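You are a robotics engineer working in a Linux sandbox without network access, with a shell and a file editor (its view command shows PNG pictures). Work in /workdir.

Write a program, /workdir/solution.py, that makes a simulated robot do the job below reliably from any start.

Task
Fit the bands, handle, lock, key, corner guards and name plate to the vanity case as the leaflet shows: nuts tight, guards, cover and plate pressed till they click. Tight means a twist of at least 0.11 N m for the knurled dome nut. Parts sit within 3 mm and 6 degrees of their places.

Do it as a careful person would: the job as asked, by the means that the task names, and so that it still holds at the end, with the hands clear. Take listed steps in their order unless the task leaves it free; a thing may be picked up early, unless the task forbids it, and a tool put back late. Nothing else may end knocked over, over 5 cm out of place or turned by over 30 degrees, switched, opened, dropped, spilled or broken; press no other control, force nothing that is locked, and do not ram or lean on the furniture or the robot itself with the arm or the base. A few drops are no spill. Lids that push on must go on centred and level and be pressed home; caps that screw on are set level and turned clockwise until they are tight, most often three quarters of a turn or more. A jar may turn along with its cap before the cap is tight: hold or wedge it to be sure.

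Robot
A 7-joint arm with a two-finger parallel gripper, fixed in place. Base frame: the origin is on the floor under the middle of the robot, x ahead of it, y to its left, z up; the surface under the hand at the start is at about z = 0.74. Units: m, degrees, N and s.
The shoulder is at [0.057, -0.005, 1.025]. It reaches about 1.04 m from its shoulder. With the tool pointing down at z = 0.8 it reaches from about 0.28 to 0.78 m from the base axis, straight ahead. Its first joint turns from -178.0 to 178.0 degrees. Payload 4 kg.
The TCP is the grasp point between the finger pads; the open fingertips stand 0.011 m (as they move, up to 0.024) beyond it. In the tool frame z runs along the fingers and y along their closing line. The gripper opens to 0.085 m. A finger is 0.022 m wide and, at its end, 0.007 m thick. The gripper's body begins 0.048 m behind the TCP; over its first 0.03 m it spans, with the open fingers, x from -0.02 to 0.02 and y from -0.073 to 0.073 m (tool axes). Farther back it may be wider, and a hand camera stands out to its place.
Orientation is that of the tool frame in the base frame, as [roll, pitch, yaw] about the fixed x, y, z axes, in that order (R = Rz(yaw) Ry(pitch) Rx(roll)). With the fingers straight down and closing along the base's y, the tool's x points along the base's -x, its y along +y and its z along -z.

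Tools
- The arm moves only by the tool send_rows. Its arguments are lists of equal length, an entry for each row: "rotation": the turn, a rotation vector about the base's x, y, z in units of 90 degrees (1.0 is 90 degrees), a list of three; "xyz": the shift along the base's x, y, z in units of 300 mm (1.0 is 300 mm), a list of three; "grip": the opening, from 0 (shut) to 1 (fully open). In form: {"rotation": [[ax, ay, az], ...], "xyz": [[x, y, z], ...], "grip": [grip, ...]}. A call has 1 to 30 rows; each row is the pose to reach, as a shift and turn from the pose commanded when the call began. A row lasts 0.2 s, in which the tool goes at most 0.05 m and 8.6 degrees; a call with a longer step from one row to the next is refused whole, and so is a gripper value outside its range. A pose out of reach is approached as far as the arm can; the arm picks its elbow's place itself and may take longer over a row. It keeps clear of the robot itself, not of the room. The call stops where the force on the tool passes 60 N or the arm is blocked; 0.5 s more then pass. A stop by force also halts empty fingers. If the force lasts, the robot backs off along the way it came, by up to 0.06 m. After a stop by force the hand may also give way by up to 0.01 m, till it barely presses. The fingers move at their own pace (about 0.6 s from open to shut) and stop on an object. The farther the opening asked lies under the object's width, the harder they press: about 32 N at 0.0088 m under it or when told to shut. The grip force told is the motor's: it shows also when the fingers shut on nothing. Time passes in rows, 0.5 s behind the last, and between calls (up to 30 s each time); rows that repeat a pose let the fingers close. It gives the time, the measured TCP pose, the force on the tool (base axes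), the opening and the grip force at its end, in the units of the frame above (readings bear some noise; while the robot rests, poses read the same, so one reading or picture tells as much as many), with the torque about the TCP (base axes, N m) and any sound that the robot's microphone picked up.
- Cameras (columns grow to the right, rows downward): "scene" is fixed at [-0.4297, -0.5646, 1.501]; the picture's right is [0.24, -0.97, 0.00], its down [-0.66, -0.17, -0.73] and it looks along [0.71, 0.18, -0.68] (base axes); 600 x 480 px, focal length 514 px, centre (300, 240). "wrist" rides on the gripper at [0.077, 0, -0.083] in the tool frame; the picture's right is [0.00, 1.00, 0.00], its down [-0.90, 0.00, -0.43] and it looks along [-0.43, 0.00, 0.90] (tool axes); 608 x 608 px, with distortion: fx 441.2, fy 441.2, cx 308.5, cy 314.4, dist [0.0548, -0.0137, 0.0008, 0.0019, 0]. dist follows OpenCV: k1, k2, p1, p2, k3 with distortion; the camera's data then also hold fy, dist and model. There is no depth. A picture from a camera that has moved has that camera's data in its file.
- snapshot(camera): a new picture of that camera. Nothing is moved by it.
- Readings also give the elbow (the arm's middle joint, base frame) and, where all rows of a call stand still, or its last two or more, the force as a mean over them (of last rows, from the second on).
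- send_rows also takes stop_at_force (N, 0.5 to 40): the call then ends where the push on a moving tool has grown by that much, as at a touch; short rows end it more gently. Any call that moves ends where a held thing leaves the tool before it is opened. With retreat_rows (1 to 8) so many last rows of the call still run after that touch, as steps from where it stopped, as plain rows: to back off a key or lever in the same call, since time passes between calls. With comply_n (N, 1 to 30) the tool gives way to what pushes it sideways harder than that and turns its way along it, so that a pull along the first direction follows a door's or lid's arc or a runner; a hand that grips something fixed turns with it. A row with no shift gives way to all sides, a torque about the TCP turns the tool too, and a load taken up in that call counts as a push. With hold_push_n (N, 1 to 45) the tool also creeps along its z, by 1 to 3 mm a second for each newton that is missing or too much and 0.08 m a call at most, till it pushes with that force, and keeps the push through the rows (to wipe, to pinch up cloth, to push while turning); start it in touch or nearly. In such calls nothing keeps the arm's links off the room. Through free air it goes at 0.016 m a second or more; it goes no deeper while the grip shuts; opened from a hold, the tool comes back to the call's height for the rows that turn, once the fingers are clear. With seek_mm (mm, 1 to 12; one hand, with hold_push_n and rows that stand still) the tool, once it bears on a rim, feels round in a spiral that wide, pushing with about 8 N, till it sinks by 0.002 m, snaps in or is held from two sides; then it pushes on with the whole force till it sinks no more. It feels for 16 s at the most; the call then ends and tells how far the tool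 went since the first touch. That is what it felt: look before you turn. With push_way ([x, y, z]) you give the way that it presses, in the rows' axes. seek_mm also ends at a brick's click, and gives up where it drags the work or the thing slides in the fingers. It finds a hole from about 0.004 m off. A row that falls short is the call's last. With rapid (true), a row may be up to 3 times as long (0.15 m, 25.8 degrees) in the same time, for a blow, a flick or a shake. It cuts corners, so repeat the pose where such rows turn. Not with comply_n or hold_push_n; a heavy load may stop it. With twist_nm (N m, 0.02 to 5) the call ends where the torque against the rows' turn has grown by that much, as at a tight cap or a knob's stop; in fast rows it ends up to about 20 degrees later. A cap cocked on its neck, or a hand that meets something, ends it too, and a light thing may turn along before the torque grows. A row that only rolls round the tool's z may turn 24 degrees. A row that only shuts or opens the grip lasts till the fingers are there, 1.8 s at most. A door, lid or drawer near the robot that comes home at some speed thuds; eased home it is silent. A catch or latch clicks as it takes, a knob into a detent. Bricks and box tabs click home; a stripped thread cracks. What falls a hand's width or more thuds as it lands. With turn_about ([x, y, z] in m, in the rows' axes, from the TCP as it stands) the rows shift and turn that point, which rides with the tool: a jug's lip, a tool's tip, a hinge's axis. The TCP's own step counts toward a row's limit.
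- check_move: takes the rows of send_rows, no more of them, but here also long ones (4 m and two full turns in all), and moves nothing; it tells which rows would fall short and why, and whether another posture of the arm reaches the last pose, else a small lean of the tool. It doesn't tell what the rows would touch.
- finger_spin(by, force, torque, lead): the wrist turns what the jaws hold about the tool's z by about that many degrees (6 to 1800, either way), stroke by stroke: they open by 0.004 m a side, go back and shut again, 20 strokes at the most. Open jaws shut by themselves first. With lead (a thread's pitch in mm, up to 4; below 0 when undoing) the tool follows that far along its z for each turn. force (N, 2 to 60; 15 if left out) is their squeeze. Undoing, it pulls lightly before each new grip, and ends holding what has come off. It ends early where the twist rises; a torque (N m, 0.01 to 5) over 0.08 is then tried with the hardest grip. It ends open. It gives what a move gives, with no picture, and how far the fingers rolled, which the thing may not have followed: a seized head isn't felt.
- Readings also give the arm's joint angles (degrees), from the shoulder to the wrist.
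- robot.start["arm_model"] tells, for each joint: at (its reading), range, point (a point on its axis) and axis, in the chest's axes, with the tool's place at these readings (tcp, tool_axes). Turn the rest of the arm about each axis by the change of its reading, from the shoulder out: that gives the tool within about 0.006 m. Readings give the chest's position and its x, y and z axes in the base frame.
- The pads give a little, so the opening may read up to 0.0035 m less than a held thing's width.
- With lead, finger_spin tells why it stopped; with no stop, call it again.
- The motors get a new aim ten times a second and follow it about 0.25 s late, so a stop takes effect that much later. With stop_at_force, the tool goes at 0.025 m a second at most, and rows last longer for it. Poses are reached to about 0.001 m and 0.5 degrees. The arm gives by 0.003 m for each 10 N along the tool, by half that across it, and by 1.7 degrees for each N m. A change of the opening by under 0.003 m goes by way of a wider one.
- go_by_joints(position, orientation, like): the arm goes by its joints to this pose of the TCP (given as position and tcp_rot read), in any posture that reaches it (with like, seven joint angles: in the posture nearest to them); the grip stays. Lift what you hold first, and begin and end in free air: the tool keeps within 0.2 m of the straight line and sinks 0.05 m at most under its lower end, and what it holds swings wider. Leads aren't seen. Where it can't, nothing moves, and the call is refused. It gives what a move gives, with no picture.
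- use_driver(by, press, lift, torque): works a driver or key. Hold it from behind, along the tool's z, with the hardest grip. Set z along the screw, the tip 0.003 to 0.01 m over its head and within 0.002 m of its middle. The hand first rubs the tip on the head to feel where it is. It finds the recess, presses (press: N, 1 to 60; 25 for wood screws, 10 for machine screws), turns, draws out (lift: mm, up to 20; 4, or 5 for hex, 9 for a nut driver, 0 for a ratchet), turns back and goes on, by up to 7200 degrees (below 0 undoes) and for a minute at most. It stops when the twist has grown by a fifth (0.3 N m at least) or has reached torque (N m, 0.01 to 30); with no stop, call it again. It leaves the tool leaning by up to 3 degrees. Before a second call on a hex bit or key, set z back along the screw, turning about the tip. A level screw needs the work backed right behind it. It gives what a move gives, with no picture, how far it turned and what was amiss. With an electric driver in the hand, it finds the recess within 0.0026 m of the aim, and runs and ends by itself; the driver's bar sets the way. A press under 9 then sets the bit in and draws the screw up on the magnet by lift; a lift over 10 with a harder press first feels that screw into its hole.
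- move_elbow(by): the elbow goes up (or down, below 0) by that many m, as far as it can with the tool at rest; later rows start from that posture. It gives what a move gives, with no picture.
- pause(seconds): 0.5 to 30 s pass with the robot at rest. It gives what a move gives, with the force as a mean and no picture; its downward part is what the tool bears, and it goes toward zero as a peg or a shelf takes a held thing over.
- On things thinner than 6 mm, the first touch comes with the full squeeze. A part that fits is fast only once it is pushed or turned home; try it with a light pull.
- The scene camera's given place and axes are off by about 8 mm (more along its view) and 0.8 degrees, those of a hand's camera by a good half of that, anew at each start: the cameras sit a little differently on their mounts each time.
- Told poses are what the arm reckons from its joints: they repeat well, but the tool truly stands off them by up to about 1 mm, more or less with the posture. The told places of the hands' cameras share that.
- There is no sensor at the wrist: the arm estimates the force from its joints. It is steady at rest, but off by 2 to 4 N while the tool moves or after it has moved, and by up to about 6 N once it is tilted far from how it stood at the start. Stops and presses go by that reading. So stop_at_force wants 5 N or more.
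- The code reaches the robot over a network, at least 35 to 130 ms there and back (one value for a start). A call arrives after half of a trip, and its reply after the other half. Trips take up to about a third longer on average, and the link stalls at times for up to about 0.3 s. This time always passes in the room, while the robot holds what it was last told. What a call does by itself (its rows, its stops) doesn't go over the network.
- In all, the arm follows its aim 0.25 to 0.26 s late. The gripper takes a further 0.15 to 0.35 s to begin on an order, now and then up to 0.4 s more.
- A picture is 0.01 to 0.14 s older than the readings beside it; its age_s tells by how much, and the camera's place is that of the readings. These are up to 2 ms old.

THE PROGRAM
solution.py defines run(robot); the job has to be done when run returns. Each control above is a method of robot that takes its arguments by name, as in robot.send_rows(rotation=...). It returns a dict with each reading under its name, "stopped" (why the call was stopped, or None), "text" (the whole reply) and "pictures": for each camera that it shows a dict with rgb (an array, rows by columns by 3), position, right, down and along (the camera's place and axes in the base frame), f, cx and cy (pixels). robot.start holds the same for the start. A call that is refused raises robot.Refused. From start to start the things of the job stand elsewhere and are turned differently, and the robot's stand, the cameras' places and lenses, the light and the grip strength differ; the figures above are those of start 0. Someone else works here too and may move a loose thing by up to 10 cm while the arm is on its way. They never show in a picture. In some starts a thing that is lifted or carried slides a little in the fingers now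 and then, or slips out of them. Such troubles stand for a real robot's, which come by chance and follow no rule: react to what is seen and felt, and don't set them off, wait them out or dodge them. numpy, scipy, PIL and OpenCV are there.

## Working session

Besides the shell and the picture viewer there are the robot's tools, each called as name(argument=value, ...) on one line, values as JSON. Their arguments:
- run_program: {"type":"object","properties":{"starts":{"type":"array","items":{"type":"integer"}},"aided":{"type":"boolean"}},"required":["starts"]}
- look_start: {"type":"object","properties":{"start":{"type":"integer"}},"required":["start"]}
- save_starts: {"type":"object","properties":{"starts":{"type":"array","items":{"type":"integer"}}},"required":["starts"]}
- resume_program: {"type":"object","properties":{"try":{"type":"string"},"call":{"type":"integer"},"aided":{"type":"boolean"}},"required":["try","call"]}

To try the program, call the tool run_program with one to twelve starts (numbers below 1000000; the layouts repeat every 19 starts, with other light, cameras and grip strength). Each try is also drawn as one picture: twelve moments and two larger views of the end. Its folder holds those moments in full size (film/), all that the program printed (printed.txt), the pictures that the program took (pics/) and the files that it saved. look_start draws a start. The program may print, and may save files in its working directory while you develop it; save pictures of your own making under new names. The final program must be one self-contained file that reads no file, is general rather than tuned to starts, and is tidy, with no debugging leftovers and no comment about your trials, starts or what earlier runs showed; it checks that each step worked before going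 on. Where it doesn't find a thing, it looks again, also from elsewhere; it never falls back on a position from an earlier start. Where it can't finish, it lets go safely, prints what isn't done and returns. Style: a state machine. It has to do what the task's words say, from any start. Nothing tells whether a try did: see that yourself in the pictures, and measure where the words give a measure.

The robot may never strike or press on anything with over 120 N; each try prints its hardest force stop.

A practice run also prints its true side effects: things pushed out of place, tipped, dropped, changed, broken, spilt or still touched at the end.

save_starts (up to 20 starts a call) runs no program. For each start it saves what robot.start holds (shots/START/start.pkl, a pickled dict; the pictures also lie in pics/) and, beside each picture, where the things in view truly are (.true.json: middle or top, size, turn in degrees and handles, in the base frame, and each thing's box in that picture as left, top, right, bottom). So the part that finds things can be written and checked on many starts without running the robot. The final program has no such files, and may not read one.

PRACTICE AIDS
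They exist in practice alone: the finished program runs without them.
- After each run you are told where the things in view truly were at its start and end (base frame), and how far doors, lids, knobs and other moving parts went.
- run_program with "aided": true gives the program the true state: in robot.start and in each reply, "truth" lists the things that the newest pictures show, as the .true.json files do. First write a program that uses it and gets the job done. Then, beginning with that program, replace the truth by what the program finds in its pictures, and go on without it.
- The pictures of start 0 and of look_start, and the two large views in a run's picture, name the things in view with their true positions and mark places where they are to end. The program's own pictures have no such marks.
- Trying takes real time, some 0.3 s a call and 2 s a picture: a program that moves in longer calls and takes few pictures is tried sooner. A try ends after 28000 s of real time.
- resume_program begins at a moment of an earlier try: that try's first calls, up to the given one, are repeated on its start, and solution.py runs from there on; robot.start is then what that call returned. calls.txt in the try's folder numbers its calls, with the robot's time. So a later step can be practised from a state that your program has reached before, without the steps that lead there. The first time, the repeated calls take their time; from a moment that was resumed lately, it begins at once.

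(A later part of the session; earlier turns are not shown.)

run_program(starts=[53,54,57,59,60,62,63,65,66,69,74,75])

```text
start 53: the program ran to its end; ended at 2260 s after 1043 calls; force stops 0; side effects: none; picture: runs/039_start53/film.png
truly, at the start (base frame, m): red vanity case middle [0.487, -0.416, 0.794], turned -135.0 degrees; tan leather band middle [0.608, 0.008, 0.76], turned -135.0 degrees; tan leather band middle [0.565, -0.034, 0.76], turned -135.0 degrees; tan leather handle middle [0.372, -0.152, 0.769], turned -131.0 degrees; brass handle bridge middle [0.644, -0.288, 0.752], turned -3.0 degrees; brass handle bridge middle [0.723, 0.047, 0.746], turned 168.0 degrees; steel lock barrel middle [-0.035, -0.683, 0.75], turned 133.0 degrees; small case key middle [0.101, -0.566, 0.767], turned -134.0 degrees; steel handle saddle middle [0.665, -0.127, 0.762], turned -135.0 degrees; steel handle saddle middle [0.704, -0.088, 0.762], turned -135.0 degrees; brass corner guard middle [0.346, -0.648, 0.749], turned -36.0 degrees; brass corner guard middle [0.29, -0.247, 0.749], turned -155.0 degrees; knurled dome nut middle [-0.015, -0.575, 0.748], turned -142.0 degrees; knurled dome nut middle [0.398, -0.587, 0.748], turned 151.0 degrees; knurled dome nut middle [0.095, -0.701, 0.748], turned 141.0 degrees; knurled dome nut middle [0.164, -0.349, 0.757], turned -16.0 degrees
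truly, at the end (base frame, m): red vanity case middle [0.486, -0.411, 0.794], turned -134.0 degrees; tan leather band middle [0.534, -0.361, 0.827], turned -134.0 degrees; tan leather band middle [0.437, -0.461, 0.827], turned -134.0 degrees; tan leather handle middle [0.485, -0.411, 0.856], turned 46.0 degrees; brass handle bridge middle [0.438, -0.461, 0.843], turned 46.0 degrees; brass handle bridge middle [0.535, -0.361, 0.843], turned 45.0 degrees; steel lock barrel middle [0.445, -0.372, 0.835], turned -134.0 degrees; small case key middle [0.445, -0.372, 0.853], turned 46.0 degrees; steel handle saddle middle [0.437, -0.461, 0.833], turned -134.0 degrees; steel handle saddle middle [0.534, -0.36, 0.833], turned -134.0 degrees; brass corner guard middle [0.633, -0.363, 0.823], turned -45.0 degrees; brass corner guard middle [0.529, -0.262, 0.823], turned 46.0 degrees; knurled dome nut middle [0.417, -0.442, 0.849], turned 48.0 degrees; knurled dome nut middle [0.514, -0.342, 0.849], turned -43.0 degrees; knurled dome nut middle [0.457, -0.481, 0.849], turned 128.0 degrees; knurled dome nut middle [0.555, -0.38, 0.849], turned -128.0 degrees
Setback in PICK: the saddle is not in the fingers.
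Setback in ALIGN: the part has slipped out of the fingers.
Setback in TIGHTEN: the fingers do not go round the nut.
Setback in PICK: the nut is not in the fingers.

start 54: the program ran to its end; ended at 2036 s after 913 calls; force stops 0; side effects: none; picture: runs/039_start54/film.png
truly, at the start (base frame, m): red vanity case middle [0.451, -0.38, 0.794], turned -135.0 degrees; tan leather band middle [0.584, 0.065, 0.76], turned -131.0 degrees; tan leather band middle [0.545, 0.019, 0.76], turned -131.0 degrees; tan leather handle middle [0.723, -0.106, 0.77], turned 60.0 degrees; brass handle bridge middle [0.641, -0.286, 0.746], turned -128.0 degrees; brass handle bridge middle [0.302, -0.279, 0.746], turned 36.0 degrees; steel lock barrel middle [0.236, -0.378, 0.75], turned 150.0 degrees; small case key middle [0.07, -0.551, 0.767], turned -135.0 degrees; steel handle saddle middle [0.651, -0.066, 0.762], turned -131.0 degrees; steel handle saddle middle [0.687, -0.025, 0.762], turned -131.0 degrees; brass corner guard middle [0.014, -0.578, 0.754], turned -106.0 degrees; brass corner guard middle [0.103, -0.569, 0.758], turned -117.0 degrees; knurled dome nut middle [0.0, -0.417, 0.757], turned 117.0 degrees; knurled dome nut middle [0.206, -0.627, 0.757], turned 6.0 degrees; knurled dome nut middle [0.217, -0.435, 0.757], turned 99.0 degrees; knurled dome nut middle [0.28, -0.634, 0.748], turned 68.0 degrees
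truly, at the end (base frame, m): red vanity case middle [0.451, -0.379, 0.794], turned -135.0 degrees; tan leather band middle [0.401, -0.427, 0.827], turned -135.0 degrees; tan leather band middle [0.501, -0.33, 0.827], turned -135.0 degrees; tan leather handle middle [0.45, -0.378, 0.856], turned -135.0 degrees; brass handle bridge middle [0.5, -0.33, 0.843], turned 45.0 degrees; brass handle bridge middle [0.401, -0.428, 0.843], turned -135.0 degrees; steel lock barrel middle [0.411, -0.339, 0.835], turned -135.0 degrees; small case key middle [0.412, -0.34, 0.853], turned 45.0 degrees; steel handle saddle middle [0.401, -0.428, 0.833], turned -135.0 degrees; steel handle saddle middle [0.5, -0.329, 0.833], turned -135.0 degrees; brass corner guard middle [0.404, -0.527, 0.823], turned -135.0 degrees; brass corner guard middle [0.302, -0.424, 0.823], turned 135.0 degrees; knurled dome nut middle [0.52, -0.349, 0.849], turned -31.0 degrees; knurled dome nut middle [0.381, -0.408, 0.849], turned -154.0 degrees; knurled dome nut middle [0.421, -0.448, 0.849], turned -79.0 degrees; knurled dome nut middle [0.481, -0.31, 0.849], turned 169.0 degrees

start 57: the program ran to its end; ended at 2073 s after 969 calls; force stops 0; side effects: none; picture: runs/039_start57/film.png
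truly, at the start (base frame, m): red vanity case middle [0.362, -0.481, 0.794], turned 133.0 degrees; tan leather band middle [0.578, -0.041, 0.76], turned -134.0 degrees; tan leather band middle [0.536, -0.084, 0.76], turned -134.0 degrees; tan leather handle middle [0.523, -0.237, 0.776], turned -94.0 degrees; brass handle bridge middle [0.408, -0.174, 0.755], turned 136.0 degrees; brass handle bridge middle [0.541, -0.404, 0.746], turned -10.0 degrees; steel lock barrel middle [0.184, -0.348, 0.75], turned 37.0 degrees; small case key middle [0.035, -0.657, 0.767], turned -135.0 degrees; steel handle saddle middle [0.638, -0.175, 0.762], turned -134.0 degrees; steel handle saddle middle [0.676, -0.135, 0.762], turned -134.0 degrees; brass corner guard middle [0.062, -0.728, 0.758], turned 48.0 degrees; brass corner guard middle [0.045, -0.56, 0.758], turned -107.0 degrees; knurled dome nut middle [0.225, -0.315, 0.748], turned -155.0 degrees; knurled dome nut middle [0.335, -0.631, 0.748], turned -154.0 degrees; knurled dome nut middle [0.268, -0.81, 0.748], turned -62.0 degrees; knurled dome nut middle [0.219, -0.504, 0.748], turned 176.0 degrees
truly, at the end (base frame, m): red vanity case middle [0.361, -0.48, 0.794], turned 133.0 degrees; tan leather band middle [0.313, -0.429, 0.827], turned -47.0 degrees; tan leather band middle [0.409, -0.532, 0.827], turned -47.0 degrees; tan leather handle middle [0.362, -0.48, 0.856], turned -47.0 degrees; brass handle bridge middle [0.313, -0.429, 0.843], turned 133.0 degrees; brass handle bridge middle [0.409, -0.532, 0.843], turned -47.0 degrees; steel lock barrel middle [0.402, -0.442, 0.835], turned 133.0 degrees; small case key middle [0.403, -0.441, 0.853], turned -47.0 degrees; steel handle saddle middle [0.409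, -0.531, 0.833], turned -47.0 degrees; steel handle saddle middle [0.314, -0.429, 0.833], turned -47.0 degrees; brass corner guard middle [0.214, -0.429, 0.823], turned 133.0 degrees; brass corner guard middle [0.402, -0.63, 0.823], turned -136.0 degrees; knurled dome nut middle [0.334, -0.41, 0.849], turned -6.0 degrees; knurled dome nut middle [0.389, -0.55, 0.849], turned 61.0 degrees; knurled dome nut middle [0.293, -0.448, 0.849], turned 72.0 degrees; knurled dome nut middle [0.429, -0.512, 0.849], turned 39.0 degrees
Setback in PICK: the lock barrel has been moved.
Setback in INSPECT: the lock barrel is not where it was.

start 59: the program ran to its end; ended at 1871 s after 886 calls; force stops 0; side effects: none; picture: runs/039_start59/film.png
truly, at the start (base frame, m): red vanity case middle [0.522, -0.38, 0.794], turned -135.0 degrees; tan leather band middle [0.655, 0.084, 0.76], turned -131.0 degrees; tan leather band middle [0.616, 0.039, 0.76], turned -131.0 degrees; tan leather handle middle [0.47, -0.098, 0.77], turned 35.0 degrees; brass handle bridge middle [0.728, -0.195, 0.746], turned 121.0 degrees; brass handle bridge middle [0.491, -0.206, 0.746], turned 170.0 degrees; steel lock barrel middle [0.274, -0.23, 0.75], turned 76.0 degrees; small case key middle [0.123, -0.521, 0.767], turned -133.0 degrees; steel handle saddle middle [0.722, -0.046, 0.762], turned -131.0 degrees; steel handle saddle middle [0.758, -0.005, 0.762], turned -131.0 degrees; brass corner guard middle [0.267, -0.54, 0.758], turned -57.0 degrees; brass corner guard middle [0.167, -0.66, 0.749], turned 96.0 degrees; knurled dome nut middle [0.169, -0.536, 0.757], turned -146.0 degrees; knurled dome nut middle [0.081, -0.516, 0.757], turned 6.0 degrees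; knurled dome nut middle [0.195, -0.443, 0.757], turned -97.0 degrees; knurled dome nut middle [0.147, -0.471, 0.757], turned -15.0 degrees
truly, at the end (base frame, m): red vanity case middle [0.522, -0.38, 0.794], turned -135.0 degrees; tan leather band middle [0.571, -0.33, 0.827], turned -135.0 degrees; tan leather band middle [0.472, -0.429, 0.827], turned -135.0 degrees; tan leather handle middle [0.523, -0.379, 0.856], turned -135.0 degrees; brass handle bridge middle [0.571, -0.33, 0.843], turned -135.0 degrees; brass handle bridge middle [0.473, -0.429, 0.843], turned -135.0 degrees; steel lock barrel middle [0.482, -0.34, 0.835], turned -135.0 degrees; small case key middle [0.481, -0.34, 0.853], turned -135.0 degrees; steel handle saddle middle [0.571, -0.331, 0.833], turned -135.0 degrees; steel handle saddle middle [0.472, -0.429, 0.833], turned -135.0 degrees; brass corner guard middle [0.67, -0.334, 0.823], turned -45.0 degrees; brass corner guard middle [0.373, -0.426, 0.823], turned 135.0 degrees; knurled dome nut middle [0.453, -0.41, 0.849], turned 71.0 degrees; knurled dome nut middle [0.492, -0.449, 0.849], turned -156.0 degrees; knurled dome nut middle [0.591, -0.35, 0.849], turned 68.0 degrees; knurled dome nut middle [0.552, -0.311, 0.849], turned -139.0 degrees

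start 60: the program ran to its end; ended at 2007 s after 917 calls; force stops 0; side effects: none; picture: runs/039_start60/film.png
truly, at the start (base frame, m): red vanity case middle [0.524, 0.002, 0.794], turned 10.0 degrees; tan leather band middle [0.387, 0.405, 0.76], turned -91.0 degrees; tan leather band middle [0.386, 0.345, 0.76], turned -91.0 degrees; tan leather handle middle [0.645, 0.259, 0.764], turned 77.0 degrees; brass handle bridge middle [0.458, 0.199, 0.76], turned -101.0 degrees; brass handle bridge middle [0.258, 0.199, 0.746], turned -175.0 degrees; steel lock barrel middle [0.382, -0.33, 0.759], turned -98.0 degrees; small case key middle [0.439, -0.34, 0.767], turned -90.0 degrees; steel handle saddle middle [0.522, 0.348, 0.762], turned -91.0 degrees; steel handle saddle middle [0.523, 0.403, 0.762], turned -91.0 degrees; brass corner guard middle [0.287, -0.231, 0.753], turned 128.0 degrees; brass corner guard middle [0.283, -0.026, 0.749], turned 144.0 degrees; knurled dome nut middle [0.325, -0.433, 0.748], turned -6.0 degrees; knurled dome nut middle [0.705, -0.191, 0.748], turned -74.0 degrees; knurled dome nut middle [0.527, -0.368, 0.757], turned 28.0 degrees; knurled dome nut middle [0.642, -0.163, 0.748], turned 146.0 degrees
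truly, at the end (base frame, m): red vanity case middle [0.524, 0.0, 0.794], turned 9.0 degrees; tan leather band middle [0.455, -0.011, 0.827], turned -171.0 degrees; tan leather band middle [0.593, 0.012, 0.827], turned -171.0 degrees; tan leather handle middle [0.524, -0.001, 0.856], turned 10.0 degrees; brass handle bridge middle [0.455, -0.011, 0.843], turned -170.0 degrees; brass handle bridge middle [0.593, 0.013, 0.843], turned -171.0 degrees; steel lock barrel middle [0.533, -0.055, 0.835], turned 10.0 degrees; small case key middle [0.533, -0.055, 0.853], turned 10.0 degrees; steel handle saddle middle [0.593, 0.012, 0.833], turned -170.0 degrees; steel handle saddle middle [0.455, -0.011, 0.833], turned -171.0 degrees; brass corner guard middle [0.376, 0.049, 0.823], turned 99.0 degrees; brass corner guard middle [0.4, -0.094, 0.823], turned -170.0 degrees; knurled dome nut middle [0.45, 0.016, 0.849], turned 121.0 degrees; knurled dome nut middle [0.588, 0.039, 0.849], turned 180.0 degrees; knurled dome nut middle [0.597, -0.016, 0.849], turned 167.0 degrees; knurled dome nut middle [0.459, -0.039, 0.849], turned -56.0 degrees
Setback in PICK: the nut has been moved.
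Setback in INSPECT: the nut is not where it was.
Setback in INSPECT: the lock barrel is not where it was.

start 62: the program ran to its end; ended at 2068 s after 955 calls; force stops 0; side effects: none; picture: runs/039_start62/film.png
truly, at the start (base frame, m): red vanity case middle [0.338, -0.342, 0.794], turned -52.0 degrees; tan leather band middle [0.73, -0.026, 0.76], turned -132.0 degrees; tan leather band middle [0.689, -0.07, 0.76], turned -132.0 degrees; tan leather handle middle [0.56, -0.191, 0.775], turned 88.0 degrees; brass handle bridge middle [0.583, -0.327, 0.746], turned -57.0 degrees; brass handle bridge middle [0.751, 0.038, 0.751], turned -19.0 degrees; steel lock barrel middle [-0.039, -0.59, 0.75], turned -42.0 degrees; steel handle saddle middle [0.793, -0.159, 0.762], turned -132.0 degrees; steel handle saddle middle [0.83, -0.118, 0.762], turned -132.0 degrees; brass corner guard middle [0.03, -0.429, 0.749], turned 31.0 degrees; brass corner guard middle [0.058, -0.649, 0.749], turned 180.0 degrees; knurled dome nut middle [0.171, -0.674, 0.757], turned 141.0 degrees; knurled dome nut middle [0.403, -0.627, 0.748], turned 68.0 degrees; knurled dome nut middle [0.191, -0.645, 0.757], turned -140.0 degrees; knurled dome nut middle [-0.02, -0.467, 0.748], turned -90.0 degrees; name plate middle [0.234, -0.551, 0.761], turned -135.0 degrees
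truly, at the end (base frame, m): red vanity case middle [0.337, -0.341, 0.794], turned -52.0 degrees; tan leather band middle [0.294, -0.286, 0.827], turned 128.0 degrees; tan leather band middle [0.38, -0.397, 0.827], turned 128.0 degrees; tan leather handle middle [0.337, -0.341, 0.856], turned -53.0 degrees; brass handle bridge middle [0.294, -0.286, 0.843], turned -51.0 degrees; brass handle bridge middle [0.38, -0.396, 0.843], turned -52.0 degrees; steel lock barrel middle [0.293, -0.375, 0.835], turned -52.0 degrees; small case key middle [0.292, -0.375, 0.853], turned -52.0 degrees; steel handle saddle middle [0.295, -0.285, 0.833], turned 127.0 degrees; steel handle saddle middle [0.38, -0.396, 0.833], turned 128.0 degrees; brass corner guard middle [0.31, -0.188, 0.823], turned 39.0 degrees; brass corner guard middle [0.364, -0.495, 0.823], turned -142.0 degrees; knurled dome nut middle [0.402, -0.38, 0.849], turned -146.0 degrees; knurled dome nut middle [0.316, -0.269, 0.849], turned -29.0 degrees; knurled dome nut middle [0.357, -0.414, 0.849], turned -56.0 degrees; knurled dome nut middle [0.272, -0.303, 0.849], turned 4.0 degrees

start 63: the program ran to its end; ended at 2088 s after 998 calls; force stops 0; side effects: none; picture: runs/039_start63/film.png
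truly, at the start (base frame, m): red vanity case middle [0.36, -0.283, 0.794], turned -91.0 degrees; tan leather band middle [0.631, 0.012, 0.76], turned -135.0 degrees; tan leather band middle [0.589, -0.03, 0.76], turned -135.0 degrees; tan leather handle middle [0.524, -0.092, 0.782], turned -45.0 degrees; brass handle bridge middle [0.537, -0.48, 0.746], turned 150.0 degrees; brass handle bridge middle [0.791, -0.018, 0.746], turned 161.0 degrees; steel lock barrel middle [0.26, -0.474, 0.759], turned -99.0 degrees; small case key middle [0.105, -0.586, 0.767], turned -135.0 degrees; steel handle saddle middle [0.689, -0.123, 0.762], turned -135.0 degrees; steel handle saddle middle [0.728, -0.084, 0.762], turned -135.0 degrees; brass corner guard middle [0.475, -0.45, 0.749], turned 176.0 degrees; brass corner guard middle [0.05, -0.588, 0.758], turned 29.0 degrees; knurled dome nut middle [0.433, -0.62, 0.748], turned -32.0 degrees; knurled dome nut middle [0.122, -0.317, 0.748], turned -44.0 degrees; knurled dome nut middle [0.046, -0.719, 0.748], turned -128.0 degrees; knurled dome nut middle [0.373, -0.801, 0.748], turned 101.0 degrees
truly, at the end (base frame, m): red vanity case middle [0.358, -0.282, 0.794], turned -91.0 degrees; tan leather band middle [0.357, -0.351, 0.827], turned -91.0 degrees; tan leather band middle [0.36, -0.212, 0.827], turned -91.0 degrees; tan leather handle middle [0.358, -0.281, 0.856], turned -91.0 degrees; brass handle bridge middle [0.36, -0.212, 0.843], turned 89.0 degrees; brass handle bridge middle [0.357, -0.352, 0.843], turned 88.0 degrees; steel lock barrel middle [0.302, -0.28, 0.835], turned -91.0 degrees; small case key middle [0.303, -0.28, 0.853], turned -92.0 degrees; steel handle saddle middle [0.359, -0.212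, 0.833], turned -91.0 degrees; steel handle saddle middle [0.357, -0.352, 0.833], turned -91.0 degrees; brass corner guard middle [0.434, -0.146, 0.823], turned -1.0 degrees; brass corner guard middle [0.289, -0.143, 0.823], turned 89.0 degrees; knurled dome nut middle [0.385, -0.352, 0.849], turned -130.0 degrees; knurled dome nut middle [0.332, -0.211, 0.849], turned 174.0 degrees; knurled dome nut middle [0.388, -0.212, 0.849], turned 145.0 degrees; knurled dome nut middle [0.329, -0.351, 0.849], turned 25.0 degrees

start 65: the program ran to its end; ended at 2168 s after 1015 calls; force stops 0; side effects: none; picture: runs/039_start65/film.png
truly, at the start (base frame, m): red vanity case middle [0.381, -0.451, 0.794], turned -135.0 degrees; tan leather band middle [0.548, 0.01, 0.76], turned -138.0 degrees; tan leather band middle [0.503, -0.03, 0.76], turned -138.0 degrees; tan leather handle middle [0.204, -0.217, 0.764], turned -138.0 degrees; brass handle bridge middle [0.321, -0.219, 0.746], turned -66.0 degrees; brass handle bridge middle [0.39, 0.01, 0.753], turned -15.0 degrees; steel lock barrel middle [0.019, -0.54, 0.759], turned 91.0 degrees; small case key middle [-0.001, -0.621, 0.767], turned -135.0 degrees; steel handle saddle middle [0.597, -0.128, 0.762], turned -138.0 degrees; steel handle saddle middle [0.638, -0.092, 0.762], turned -138.0 degrees; brass corner guard middle [0.268, -0.358, 0.749], turned -141.0 degrees; brass corner guard middle [0.165, -0.472, 0.749], turned -9.0 degrees; knurled dome nut middle [0.252, -0.68, 0.748], turned -180.0 degrees; knurled dome nut middle [0.115, -0.4, 0.748], turned 42.0 degrees; knurled dome nut middle [0.284, -0.625, 0.748], turned -153.0 degrees; knurled dome nut middle [-0.111,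 -0.609, 0.748], turned 137.0 degrees
truly, at the end (base frame, m): red vanity case middle [0.381, -0.449, 0.794], turned -135.0 degrees; tan leather band middle [0.331, -0.498, 0.827], turned -135.0 degrees; tan leather band middle [0.43, -0.398, 0.827], turned -135.0 degrees; tan leather handle middle [0.381, -0.449, 0.856], turned 45.0 degrees; brass handle bridge middle [0.333, -0.498, 0.843], turned 45.0 degrees; brass handle bridge middle [0.431, -0.4, 0.843], turned 43.0 degrees; steel lock barrel middle [0.341, -0.409, 0.835], turned -135.0 degrees; small case key middle [0.341, -0.409, 0.853], turned 45.0 degrees; steel handle saddle middle [0.432, -0.399, 0.833], turned -135.0 degrees; steel handle saddle middle [0.333, -0.498, 0.833], turned -135.0 degrees; brass corner guard middle [0.233, -0.495, 0.823], turned 136.0 degrees; brass corner guard middle [0.53, -0.403, 0.823], turned -45.0 degrees; knurled dome nut middle [0.411, -0.379, 0.849], turned 34.0 degrees; knurled dome nut middle [0.352, -0.518, 0.849], turned -46.0 degrees; knurled dome nut middle [0.45, -0.419, 0.849], turned -14.0 degrees; knurled dome nut middle [0.312, -0.479, 0.849], turned 121.0 degrees
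Setback in PICK: the fingers have missed the bridge.
Setback in INSPECT: the bridge is not where it was.
Setback in PICK: the part has slipped out of the fingers.
Setback in INSERT: the lock barrel does not go in.
Setback in ALIGN: the lock barrel cannot be fitted as it is held.
Setback in INSERT: the lock barrel does not go in.
Setback in ALIGN: the lock barrel cannot be fitted as it is held.

start 66: the program ran to its end; ended at 2822 s after 1267 calls; force stops 0; side effects: none; picture: runs/039_start66/film.png
truly, at the start (base frame, m): red vanity case middle [0.458, 0.171, 0.794], turned 20.0 degrees; tan leather band middle [0.38, 0.62, 0.76], turned -89.0 degrees; tan leather band middle [0.381, 0.56, 0.76], turned -89.0 degrees; tan leather handle middle [0.626, 0.528, 0.764], turned -95.0 degrees; brass handle bridge middle [0.429, 0.339, 0.746], turned -102.0 degrees; brass handle bridge middle [0.598, 0.382, 0.746], turned 147.0 degrees; steel lock barrel middle [0.673, 0.241, 0.75], turned 96.0 degrees; small case key middle [0.425, -0.201, 0.767], turned -94.0 degrees; steel handle saddle middle [0.517, 0.567, 0.762], turned -89.0 degrees; steel handle saddle middle [0.516, 0.622, 0.762], turned -89.0 degrees; brass corner guard middle [0.374, -0.272, 0.75], turned 17.0 degrees; brass corner guard middle [0.547, -0.305, 0.756], turned -62.0 degrees; knurled dome nut middle [0.72, 0.027, 0.748], turned 167.0 degrees; knurled dome nut middle [0.322, -0.233, 0.757], turned -17.0 degrees; knurled dome nut middle [0.451, -0.278, 0.749], turned 128.0 degrees; knurled dome nut middle [0.439, -0.327, 0.748], turned 141.0 degrees
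truly, at the end (base frame, m): red vanity case middle [0.457, 0.17, 0.794], turned 20.0 degrees; tan leather band middle [0.392, 0.146, 0.827], turned -160.0 degrees; tan leather band middle [0.523, 0.195, 0.827], turned 20.0 degrees; tan leather handle middle [0.458, 0.17, 0.856], turned -160.0 degrees; brass handle bridge middle [0.523, 0.194, 0.843], turned -160.0 degrees; brass handle bridge middle [0.392, 0.147, 0.843], turned 20.0 degrees; steel lock barrel middle [0.477, 0.118, 0.835], turned 20.0 degrees; small case key middle [0.477, 0.117, 0.853], turned -160.0 degrees; steel handle saddle middle [0.392, 0.147, 0.833], turned -160.0 degrees; steel handle saddle middle [0.523, 0.195, 0.833], turned -160.0 degrees; brass corner guard middle [0.562, 0.285, 0.823], turned 20.0 degrees; brass corner guard middle [0.304, 0.191, 0.823], turned 110.0 degrees; knurled dome nut middle [0.382, 0.173, 0.849], turned -59.0 degrees; knurled dome nut middle [0.514, 0.22, 0.849], turned -155.0 degrees; knurled dome nut middle [0.401, 0.12, 0.849], turned 94.0 degrees; knurled dome nut middle [0.533, 0.168, 0.849], turned 40.0 degrees
Setback in ALIGN: the part has slipped out of the fingers.
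Setback in ALIGN: the part has slipped out of the fingers.
Setback in PICK: the fingers have met something.
Setback in ALIGN: the part has slipped out of the fingers.
Setback in ALIGN: the part has slipped out of the fingers.
Setback in ALIGN: the part has slipped out of the fingers.
Setback in ALIGN: the part has slipped out of the fingers.

start 69: the program ran to its end; ended at 1989 s after 916 calls; force stops 0; side effects: none; picture: runs/039_start69/film.png
truly, at the start (base frame, m): red vanity case middle [0.487, -0.416, 0.794], turned -135.0 degrees; tan leather band middle [0.638, 0.005, 0.76], turned -129.0 degrees; tan leather band middle [0.6, -0.041, 0.76], turned -129.0 degrees; tan leather handle middle [0.691, -0.294, 0.774], turned 126.0 degrees; brass handle bridge middle [0.315, -0.285, 0.746], turned -80.0 degrees; brass handle bridge middle [0.441, -0.213, 0.746], turned 148.0 degrees; steel lock barrel middle [0.193, -0.299, 0.75], turned -68.0 degrees; small case key middle [0.105, -0.586, 0.767], turned -135.0 degrees; steel handle saddle middle [0.709, -0.123, 0.762], turned -129.0 degrees; steel handle saddle middle [0.744, -0.08, 0.762], turned -129.0 degrees; brass corner guard middle [0.335, -0.658, 0.749], turned -61.0 degrees; brass corner guard middle [-0.034, -0.493, 0.749], turned 112.0 degrees; knurled dome nut middle [0.51, -0.232, 0.748], turned 7.0 degrees; knurled dome nut middle [0.13, -0.312, 0.748], turned 146.0 degrees; knurled dome nut middle [0.094, -0.338, 0.748], turned 121.0 degrees; knurled dome nut middle [0.04, -0.419, 0.748], turned -133.0 degrees
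truly, at the end (base frame, m): red vanity case middle [0.487, -0.414, 0.794], turned -135.0 degrees; tan leather band middle [0.537, -0.365, 0.827], turned -135.0 degrees; tan leather band middle [0.437, -0.463, 0.827], turned -135.0 degrees; tan leather handle middle [0.485, -0.413, 0.856], turned -135.0 degrees; brass handle bridge middle [0.437, -0.464, 0.843], turned 45.0 degrees; brass handle bridge middle [0.536, -0.364, 0.843], turned -135.0 degrees; steel lock barrel middle [0.448, -0.374, 0.835], turned 45.0 degrees; small case key middle [0.448, -0.374, 0.853], turned 45.0 degrees; steel handle saddle middle [0.436, -0.463, 0.833], turned -136.0 degrees; steel handle saddle middle [0.536, -0.363, 0.833], turned -135.0 degrees; brass corner guard middle [0.44, -0.562, 0.823], turned -135.0 degrees; brass corner guard middle [0.635, -0.368, 0.823], turned -46.0 degrees; knurled dome nut middle [0.417, -0.443, 0.849], turned -120.0 degrees; knurled dome nut middle [0.457, -0.483, 0.849], turned -42.0 degrees; knurled dome nut middle [0.517, -0.345, 0.849], turned 35.0 degrees; knurled dome nut middle [0.556, -0.384, 0.849], turned 93.0 degrees

start 74: the program ran to its end; ended at 2184 s after 1023 calls; force stops 0; side effects: none; picture: runs/039_start74/film.png
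truly, at the start (base frame, m): red vanity case middle [0.551, -0.003, 0.794], turned 15.0 degrees; tan leather band middle [0.416, 0.368, 0.76], turned -90.0 degrees; tan leather band middle [0.416, 0.308, 0.76], turned -90.0 degrees; tan leather handle middle [0.322, 0.148, 0.77], turned 79.0 degrees; brass handle bridge middle [0.657, 0.239, 0.746], turned -155.0 degrees; brass handle bridge middle [0.462, 0.45, 0.746], turned -61.0 degrees; steel lock barrel middle [0.485, -0.159, 0.75], turned 110.0 degrees; small case key middle [0.439, -0.44, 0.767], turned -90.0 degrees; steel handle saddle middle [0.552, 0.313, 0.762], turned -90.0 degrees; steel handle saddle middle [0.552, 0.368, 0.762], turned -90.0 degrees; brass corner guard middle [0.458, -0.4, 0.758], turned 4.0 degrees; brass corner guard middle [0.609, -0.525, 0.749], turned 149.0 degrees; knurled dome nut middle [0.537, -0.589, 0.748], turned 149.0 degrees; knurled dome nut middle [0.38, -0.158, 0.748], turned 73.0 degrees; knurled dome nut middle [0.531, -0.191, 0.748], turned 109.0 degrees; knurled dome nut middle [0.636, -0.15, 0.748], turned -1.0 degrees
truly, at the end (base frame, m): red vanity case middle [0.55, -0.004, 0.794], turned 15.0 degrees; tan leather band middle [0.617, 0.013, 0.827], turned -165.0 degrees; tan leather band middle [0.482, -0.021, 0.827], turned -165.0 degrees; tan leather handle middle [0.55, -0.005, 0.856], turned 14.0 degrees; brass handle bridge middle [0.483, -0.022, 0.843], turned -165.0 degrees; brass handle bridge middle [0.617, 0.014, 0.843], turned -165.0 degrees; steel lock barrel middle [0.564, -0.059, 0.835], turned -165.0 degrees; small case key middle [0.564, -0.06, 0.853], turned 15.0 degrees; steel handle saddle middle [0.617, 0.013, 0.833], turned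 -165.0 degrees; steel handle saddle middle [0.483, -0.022, 0.833], turned -165.0 degrees; brass corner guard middle [0.664, 0.101, 0.823], turned 15.0 degrees; brass corner guard middle [0.398, 0.03, 0.823], turned 105.0 degrees; knurled dome nut middle [0.625, -0.013, 0.849], turned 152.0 degrees; knurled dome nut middle [0.61, 0.041, 0.849], turned -143.0 degrees; knurled dome nut middle [0.489, -0.05, 0.849], turned -83.0 degrees; knurled dome nut middle [0.475, 0.005, 0.849], turned 79.0 degrees
Setback in PICK: the part has slipped out of the fingers.
Setback in ALIGN: the part has slipped out of the fingers.
Setback in PICK: the part has slipped out of the fingers.
Setback in ALIGN: the part has slipped out of the fingers.

start 75: the program ran to its end; ended at 2143 s after 1025 calls; force stops 0; side effects: none; picture: runs/039_start75/film.png
truly, at the start (base frame, m): red vanity case middle [0.405, -0.322, 0.794], turned 34.0 degrees; tan leather band middle [0.581, 0.067, 0.76], turned -134.0 degrees; tan leather band middle [0.54, 0.024, 0.76], turned -134.0 degrees; tan leather handle middle [0.413, -0.019, 0.769], turned 125.0 degrees; brass handle bridge middle [0.693, 0.077, 0.746], turned 13.0 degrees; brass handle bridge middle [0.602, -0.126, 0.764], turned -134.0 degrees; steel lock barrel middle [0.337, -0.55, 0.75], turned 179.0 degrees; small case key middle [0.07, -0.551, 0.767], turned -135.0 degrees; steel handle saddle middle [0.641, -0.067, 0.762], turned -134.0 degrees; steel handle saddle middle [0.679, -0.028, 0.762], turned -134.0 degrees; brass corner guard middle [0.246, -0.391, 0.755], turned 121.0 degrees; brass corner guard middle [0.075, -0.661, 0.749], turned 126.0 degrees; knurled dome nut middle [0.185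, -0.661, 0.757], turned -75.0 degrees; knurled dome nut middle [0.342, -0.615, 0.748], turned -103.0 degrees; knurled dome nut middle [0.151, -0.294, 0.748], turned 93.0 degrees; knurled dome nut middle [0.477, -0.498, 0.748], turned 139.0 degrees
truly, at the end (base frame, m): red vanity case middle [0.404, -0.321, 0.794], turned 35.0 degrees; tan leather band middle [0.347, -0.36, 0.827], turned -145.0 degrees; tan leather band middle [0.462, -0.281, 0.827], turned -145.0 degrees; tan leather handle middle [0.404, -0.321, 0.856], turned 35.0 degrees; brass handle bridge middle [0.346, -0.36, 0.843], turned 35.0 degrees; brass handle bridge middle [0.461, -0.281, 0.843], turned 35.0 degrees; steel lock barrel middle [0.436, -0.367, 0.835], turned -145.0 degrees; small case key middle [0.436, -0.367, 0.853], turned -145.0 degrees; steel handle saddle middle [0.462, -0.282, 0.833], turned -145.0 degrees; steel handle saddle middle [0.347, -0.361, 0.833], turned -146.0 degrees; brass corner guard middle [0.558, -0.302, 0.823], turned -57.0 degrees; brass corner guard middle [0.476, -0.183, 0.823], turned 34.0 degrees; knurled dome nut middle [0.478, -0.304, 0.849], turned 103.0 degrees; knurled dome nut middle [0.446, -0.258, 0.849], turned -44.0 degrees; knurled dome nut middle [0.331, -0.337, 0.849], turned 62.0 degrees; knurled dome nut middle [0.363, -0.383, 0.849], turned -47.0 degrees
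Setback in TIGHTEN: the fingers do not go round the nut.
```

```bash
cd /workdir; cat dev/ends.py; ls runs/039_start53 runs/039_start53/film; for d in runs/039_start*; do echo "$d spins $(grep -c finger_spin $d/calls.txt) at $(grep finger_spin $d/calls.txt | awk '{printf "%s ", $1}') pauses $(grep pause $d/calls.txt | awk '{printf "%s ", $1}')"; done; grep -h "do not go round" runs/0{21,25,28,37}_start*/log.txt; head -5 runs/039_start53/calls.txt; awk '{$1="";$2="";print}' runs/039_start53/calls.txt | cut -c1-60 | sort | uniq -c | sort -rn | head
```

```text
import sys,glob
from PIL import Image, ImageDraw
ds=sorted(glob.glob(f'/workdir/runs/{sys.argv[1]}_start*'))
W=Image.new('RGB',(4*480,(len(ds)+3)//4*400))
for i,d in enumerate(ds):
    f=sorted(glob.glob(d+'/pics/*wrist.png'),key=lambda p:int(p.split('/')[-1].split('_')[0]))[int(sys.argv[2]) if len(sys.argv)>2 else -3]
    im=Image.open(f).crop((0,0,608,506)).resize((480,400),Image.LANCZOS); ImageDraw.Draw(im).text((5,5),d.split('/')[-1],fill='white')
    W.paste(im,(i%4*480,i//4*400))
W.save('/workdir/pics/ends.png')
runs/039_start53:
calls.txt
film
film.png
pics
printed.txt
solution.py

runs/039_start53/film:
00_0s.png
01_55s.png
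02_145s.png
03_208s.png
04_322s.png
05_498s.png
06_788s.png
07_1036s.png
08_1282s.png
09_1501s.png
10_1856s.png
11_2260s.png
runs/039_start53 spins 4 at 478 675 778 907  pauses 246 505 625 803 
runs/039_start54 spins 5 at 420 467 574 679 784  pauses 
runs/039_start57 spins 4 at 479 588 693 819  pauses 840 846 
runs/039_start59 spins 4 at 454 557 660 763  pauses 
runs/039_start60 spins 4 at 404 509 625 743  pauses 532 641 761 
runs/039_start62 spins 4 at 444 571 678 783  pauses 
runs/039_start63 spins 4 at 500 625 746 869  pauses 
runs/039_start65 spins 4 at 469 574 679 805  pauses 332 340 702 838 841 871 874 
runs/039_start66 spins 4 at 710 860 1013 1116  pauses 76 149 224 346 480 735 887 
runs/039_start69 spins 4 at 438 541 646 771  pauses 
runs/039_start74 spins 4 at 504 608 733 862  pauses 94 241 760 916 
runs/039_start75 spins 5 at 473 600 703 810 879  pauses 832 
1 0.1 s snapshot
2 1.6 s send_rows
3 7.2 s go_by_joints
4 7.4 s snapshot
5 9.8 s go_by_joints
    783   s send_rows
    200   s snapshot
     52   s go_by_joints
      4   s pause
      4   s finger_spin
```

```bash
cd /workdir && ./py dev/ends.py 039; awk '$1>=615 && $1<=680 {printf "%s:%s:%s ", $1,int($2),substr($4,1,4)}' runs/039_start53/calls.txt; echo; echo; awk '$1>=770 && $1<=890 {printf "%s:%s:%s ", $1,int($2),substr($4,1,4)}' runs/039_start75/calls.txt; echo; ls runs/039_start75/pics | grep png | awk -F_ '$1+0>150' | tr '\n' ' ' | cut -c1-900
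```

```text
615:1293:send 616:1303:send 617:1304:send 618:1315:send 619:1316:send 620:1317:send 621:1317:snap 622:1318:send 623:1319:send 624:1321:send 625:1322:paus 626:1323:send 627:1325:send 628:1326:send 629:1328:send 630:1328:snap 631:1330:send 632:1330:snap 633:1333:send 634:1333:snap 635:1337:send 636:1342:go_b 637:1343:send 638:1343:snap 639:1344:send 640:1346:send 641:1348:send 642:1349:send 643:1350:send 644:1352:send 645:1353:send 646:1353:snap 647:1354:send 648:1355:send 649:1357:send 650:1359:send 651:1360:send 652:1361:send 653:1363:send 654:1366:send 655:1366:send 656:1368:send 657:1370:send 658:1372:send 659:1373:send 660:1374:send 661:1375:send 662:1378:send 663:1379:send 664:1380:send 665:1382:send 666:1384:send 667:1385:send 668:1386:send 669:1387:send 670:1390:send 671:1391:send 672:1393:send 673:1395:send 674:1396:send 675:1410:fing 676:1411:send 677:1413:send 678:1415:send 679:1416:send 680:1419:send 

770:1724:send 771:1725:send 772:1735:send 773:1735:send 774:1745:send 775:1746:send 776:1755:send 777:1756:send 778:1766:send 779:1766:send 780:1767:send 781:1768:snap 782:1768:send 783:1769:send 784:1771:send 785:1773:send 786:1774:send 787:1775:send 788:1776:send 789:1779:send 790:1779:send 791:1781:send 792:1783:send 793:1784:send 794:1786:send 795:1787:send 796:1788:send 797:1791:send 798:1791:send 799:1793:send 800:1795:send 801:1796:send 802:1798:send 803:1798:send 804:1800:send 805:1802:send 806:1803:send 807:1805:send 808:1807:send 809:1808:send 810:1814:fing 811:1816:send 812:1818:send 813:1819:send 814:1820:send 815:1822:send 816:1824:send 817:1825:send 818:1826:send 819:1827:send 820:1827:snap 821:1828:send 822:1828:send 823:1830:send 824:1831:send 825:1841:send 826:1842:send 827:1843:send 828:1843:snap 829:1844:send 830:1844:send 831:1847:send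 832:1848:paus 833:1849:send 834:1850:send 835:1851:send 836:1853:send 837:1853:snap 838:1855:send 839:1856:snap 840:1858:send 841:1859:send 842:1860:snap 843:1860:send 844:1862:send 845:1863:send 846:1864:send 847:1865:send 848:1867:send 849:1868:send 850:1868:snap 851:1869:send 852:1871:send 853:1873:send 854:1874:send 855:1876:send 856:1876:send 857:1877:send 858:1880:send 859:1881:send 860:1883:send 861:1885:send 862:1886:send 863:1888:send 864:1888:send 865:1890:send 866:1892:send 867:1893:send 868:1895:send 869:1897:send 870:1898:send 871:1900:send 872:1900:send 873:1902:send 874:1904:send 875:1905:send 876:1907:send 877:1909:send 878:1909:send 879:1922:fing 880:1923:send 881:1924:send 882:1925:send 883:1926:send 884:1928:send 885:1930:send 886:1930:send 887:1931:send 888:1933:send 889:1933:snap 890:1934:send 
1002_wrist.png 1007_wrist.png 1012_wrist.png 1014_wrist.png 1019_wrist.png 1027_wrist.png 1031_wrist.png 1036_wrist.png 1041_wrist.png 1043_wrist.png 1046_wrist.png 1052_wrist.png 1055_wrist.png 1058_wrist.png 1063_wrist.png 1065_wrist.png 1067_wrist.png 1069_wrist.png 1071_wrist.png 1082_wrist.png 1084_wrist.png 1086_wrist.png 156_wrist.png 164_wrist.png 166_wrist.png 172_wrist.png 181_wrist.png 184_wrist.png 189_wrist.png 193_wrist.png 197_wrist.png 203_wrist.png 210_wrist.png 213_wrist.png 217_wrist.png 220_wrist.png 223_wrist.png 225_wrist.png 231_wrist.png 238_wrist.png 241_wrist.png 245_wrist.png 248_wrist.png 253_wrist.png 255_wrist.png 258_wrist.png 266_wrist.png 269_wrist.png 272_wrist.png 275_wrist.png 280_wrist.png 283_wrist.png 288_wrist.png 294_wrist.png 297_wrist.png 301_wrist.png 304_wrist.png 307_wrist.png 309_wrist.png 313_wrist.png 322_wrist.png 325_wrist.png 328_wrist.
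```

View /workdir/pics/ends.png

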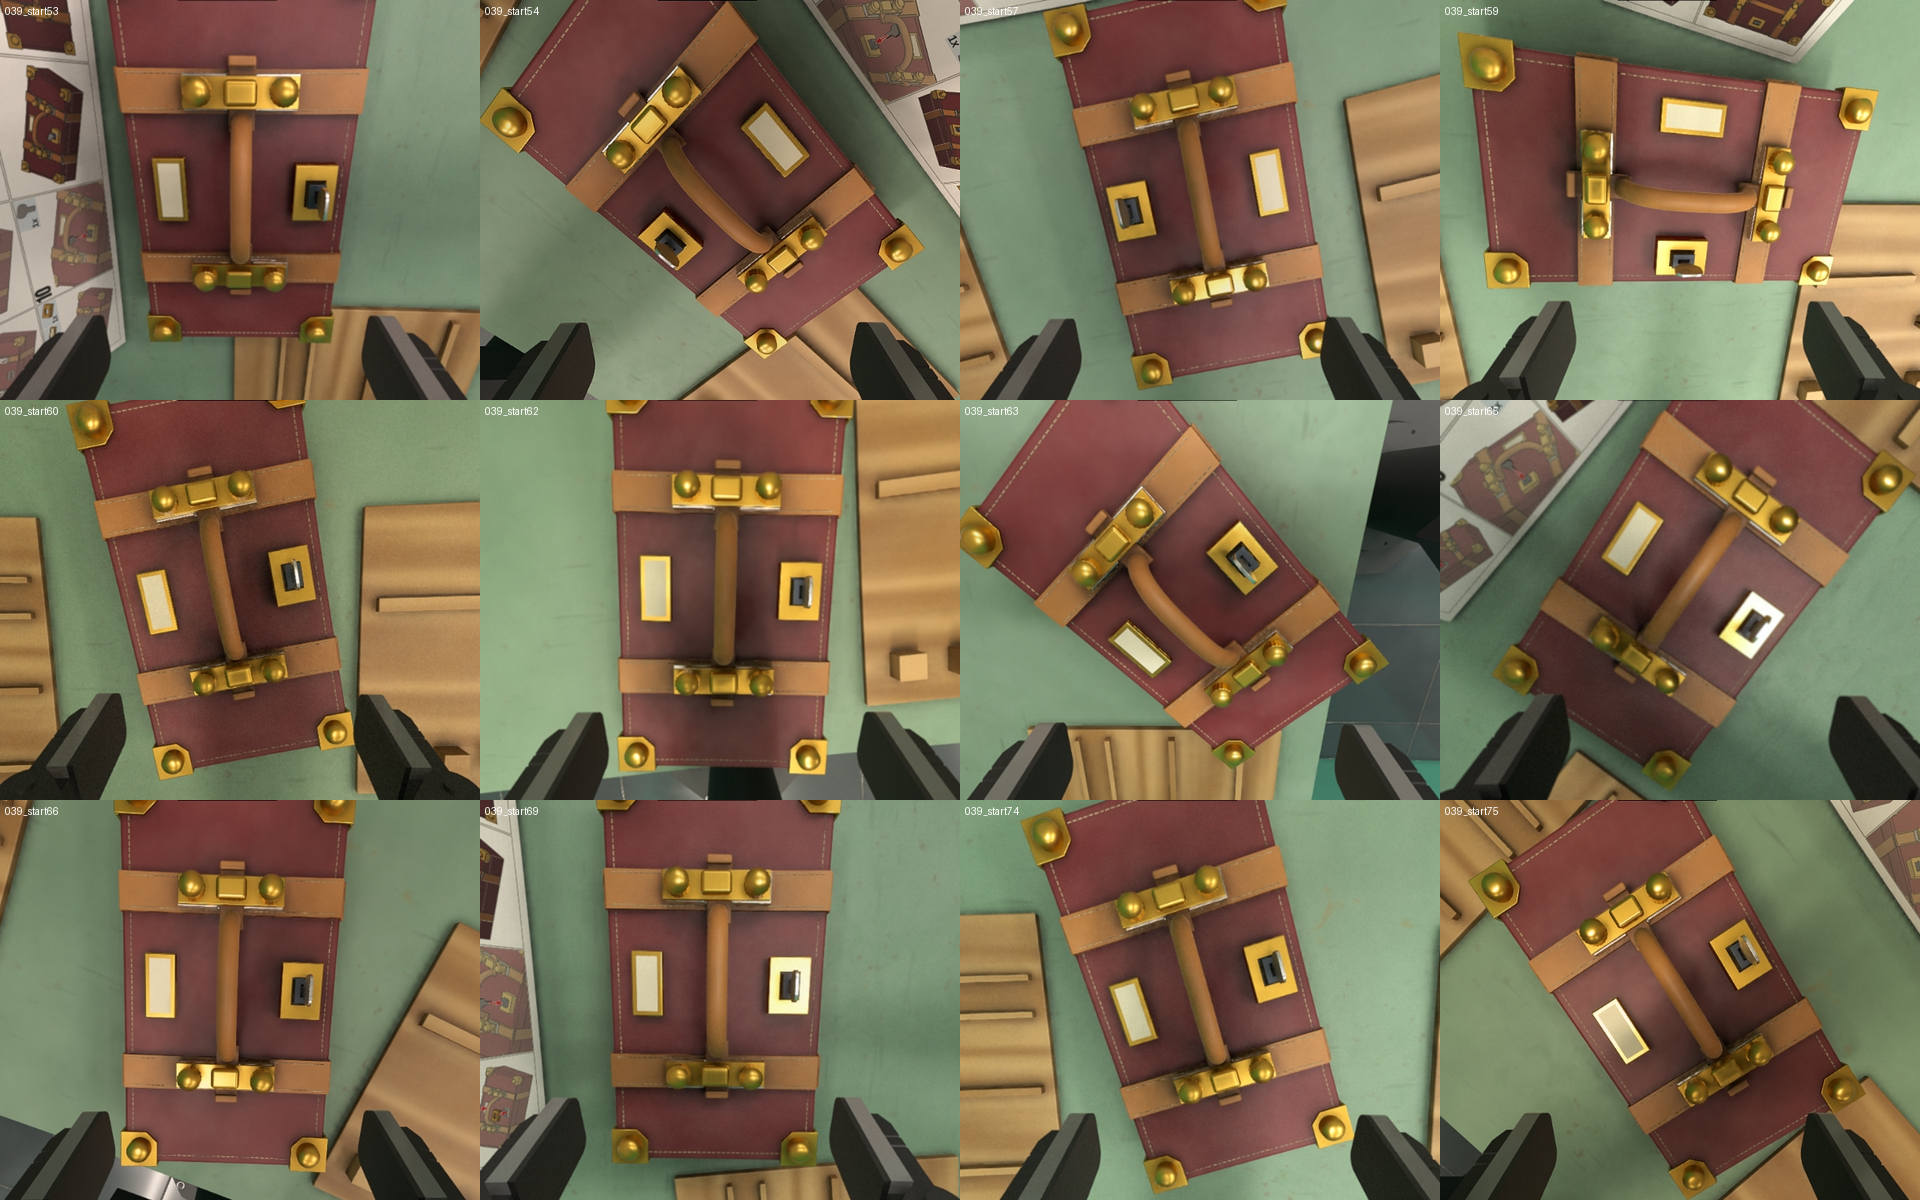

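```bash
cd /workdir && sed -n '/    def look(self)/,/return view/p' src/e_arm.py; sed -n '/^class View/,/def balance/p' src/d_view.py | head -30; cat runs/039_start75/pics/1086_wrist.json | tr -d ' \n' | cut -c1-500; echo; grep -n "^def leeway" -A4 src/*.py; grep -n "^def fit" -A3 src/*.py; grep -n "def misfit" -A5 src/c_parts.py
```

```text
    def look(self):
        """A new picture of the hand's camera, with the fingers left out."""
        view = View(self.robot.snapshot(camera="wrist")["pictures"]["wrist"])
        view.tool = pose((view.camera @ inv(CAMERA_MOUNT))[:3, :3], self.reading["position"])
        view.camera = view.tool @ CAMERA_MOUNT @ self.camera_error
        view.fingers = [apply(view.tool, box(*b) * MM) for b in finger_boxes(self.opening)]
        view.open = view.whole & ~view.halo_of(view.fingers, 4)
        return view
class View:
    """One picture with the pose of its camera."""

    def __init__(self, picture):
        axes = np.c_[picture["right"], picture["down"], picture["along"]]
        self.camera = pose(Rotation.from_matrix(axes).as_matrix(), picture["position"])
        self.tool, self.fingers = None, []
        self.focal = np.array([picture["f"], picture.get("fy", picture["f"])])
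        self.centre = np.array([picture["cx"], picture["cy"]]) - 0.5
        self.lens = np.array(picture.get("dist", np.zeros(5)), float)
        self.rgb = np.ascontiguousarray(picture["rgb"], np.uint8)
        self.whole = np.pad(np.ones(np.subtract(self.rgb.shape[:2], (8, 6)), np.uint8), ((5, 3), (3, 3)))
        self.open = self.whole.copy()
        self.screens = []
        self.cast, self._materials = np.zeros(2), {}

    @property
    def eye(self):
        return self.camera[:3, 3]

    def pixels(self, points):
        """Where points given in the camera's frame show."""
        xy = np.clip(points[..., :2] / np.maximum(points[..., 2:], 1e-3), -1.5, 1.5)
        x, y = xy[..., 0], xy[..., 1]
        k1, k2, p1, p2, k3 = self.lens
        r = x * x + y * y
        scale = 1 + r * (k1 + r * (k2 + r * k3))
        return np.stack([x * scale + 2 * p1 * x * y + p2 * (r + 2 * x * x),
                         y * scale + p1 * (r + 2 * y * y) + 2 * p2 * x * y], -1) * self.focal + self.centre

{"position":[0.4095,-0.4653,1.0658],"right":[-0.6236,-0.6702,-0.4025],"down":[-0.7683,0.4302,0.474],"along":[-0.1445,0.6047,-0.7832],"f":441.2,"cx":308.5,"cy":314.4,"fy":441.2,"dist":[0.0548,-0.0137,0.0008,0.0019,0],"model":"radial","age_s":0.036}

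src/d_view.py:231:def leeway(across, up, tilt, spin):
src/d_view.py-232-    """How far a pose may be off: mm across and up, degrees of tilt and of spin."""
src/d_view.py-233-    return np.r_[across * MM, across * MM, up * MM, np.radians([tilt, tilt, spin])]
src/d_view.py-234-
src/d_view.py-235-
src/d_view.py:259:def fit(shape, views, guess, sigma, reaches=(8, 5, 3, 2), axes=None, start=None):
src/d_view.py-260-    """Slide a thing from a guessed pose until its outline lies on the edges in the pictures.
src/d_view.py-261-
src/d_view.py-262-    sigma is the leeway of the guess, taken in the frame axes (at first the base's, through the thing).
73:    def misfit(self, A, B):
74-        """Distance and angle between two poses of the part, its symmetry allowed for."""
75-        distance = np.linalg.norm(apply(A, self.shape.middle) - apply(B, self.shape.middle))
76-        if not self.symmetry:
77-            return distance, lean(A[:3, :3].T @ B[:3, 2])
78-        return distance, min(gap(A, twin)[1] for twin in self.twins(B))
```

```bash
cd /workdir && cmp solution.py runs/039_start75/solution.py && echo same; sed -n 1,28p solution.py; grep -n -i -E "trial|start [0-9]|run 0|earlier run|debug|truth|pickle|\bopen\(|np\.load|imread|TODO " solution.py; grep -n "print(" solution.py
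```

```text
same
import contextlib
import copy
import itertools
from collections import Counter
from dataclasses import dataclass, field
from enum import Enum, auto
from operator import attrgetter, itemgetter

import cv2
import numpy as np
from scipy.optimize import least_squares
from scipy.spatial import ConvexHull, cKDTree
from scipy.spatial.transform import Rotation

MM = 1e-3
UP = np.array([0.0, 0.0, 1.0])
cost_of = itemgetter(0)
score_of = attrgetter("score")


# ---------------------------------------------------------------- poses (4 x 4 matrices)

def unit(v):
    v = np.asarray(v, float)
    return v / np.maximum(np.linalg.norm(v, axis=-1, keepdims=True), 1e-12)


def pose(rotation=None, position=(0, 0, 0)):
2006:        self.todo = list(LEAFLET_STEPS)
2281:        return [(T, 0.0) for other, place in self.todo if other is kind for T in kind.twins(case @ place)]
2287:        self.step = min((step for step in self.todo if step[0] is part.kind), key=lambda step: gap(step[1], part.place))
2573:        self.todo = [step for step in self.todo if step is not self.step]
2031:                    print(f"Setback in {state.name}: {setback}.")
2034:                    print(f"Giving up: {setback}.")
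2037:            print("Not done:", ", ".join(kind.name for kind, _ in self.todo))
```

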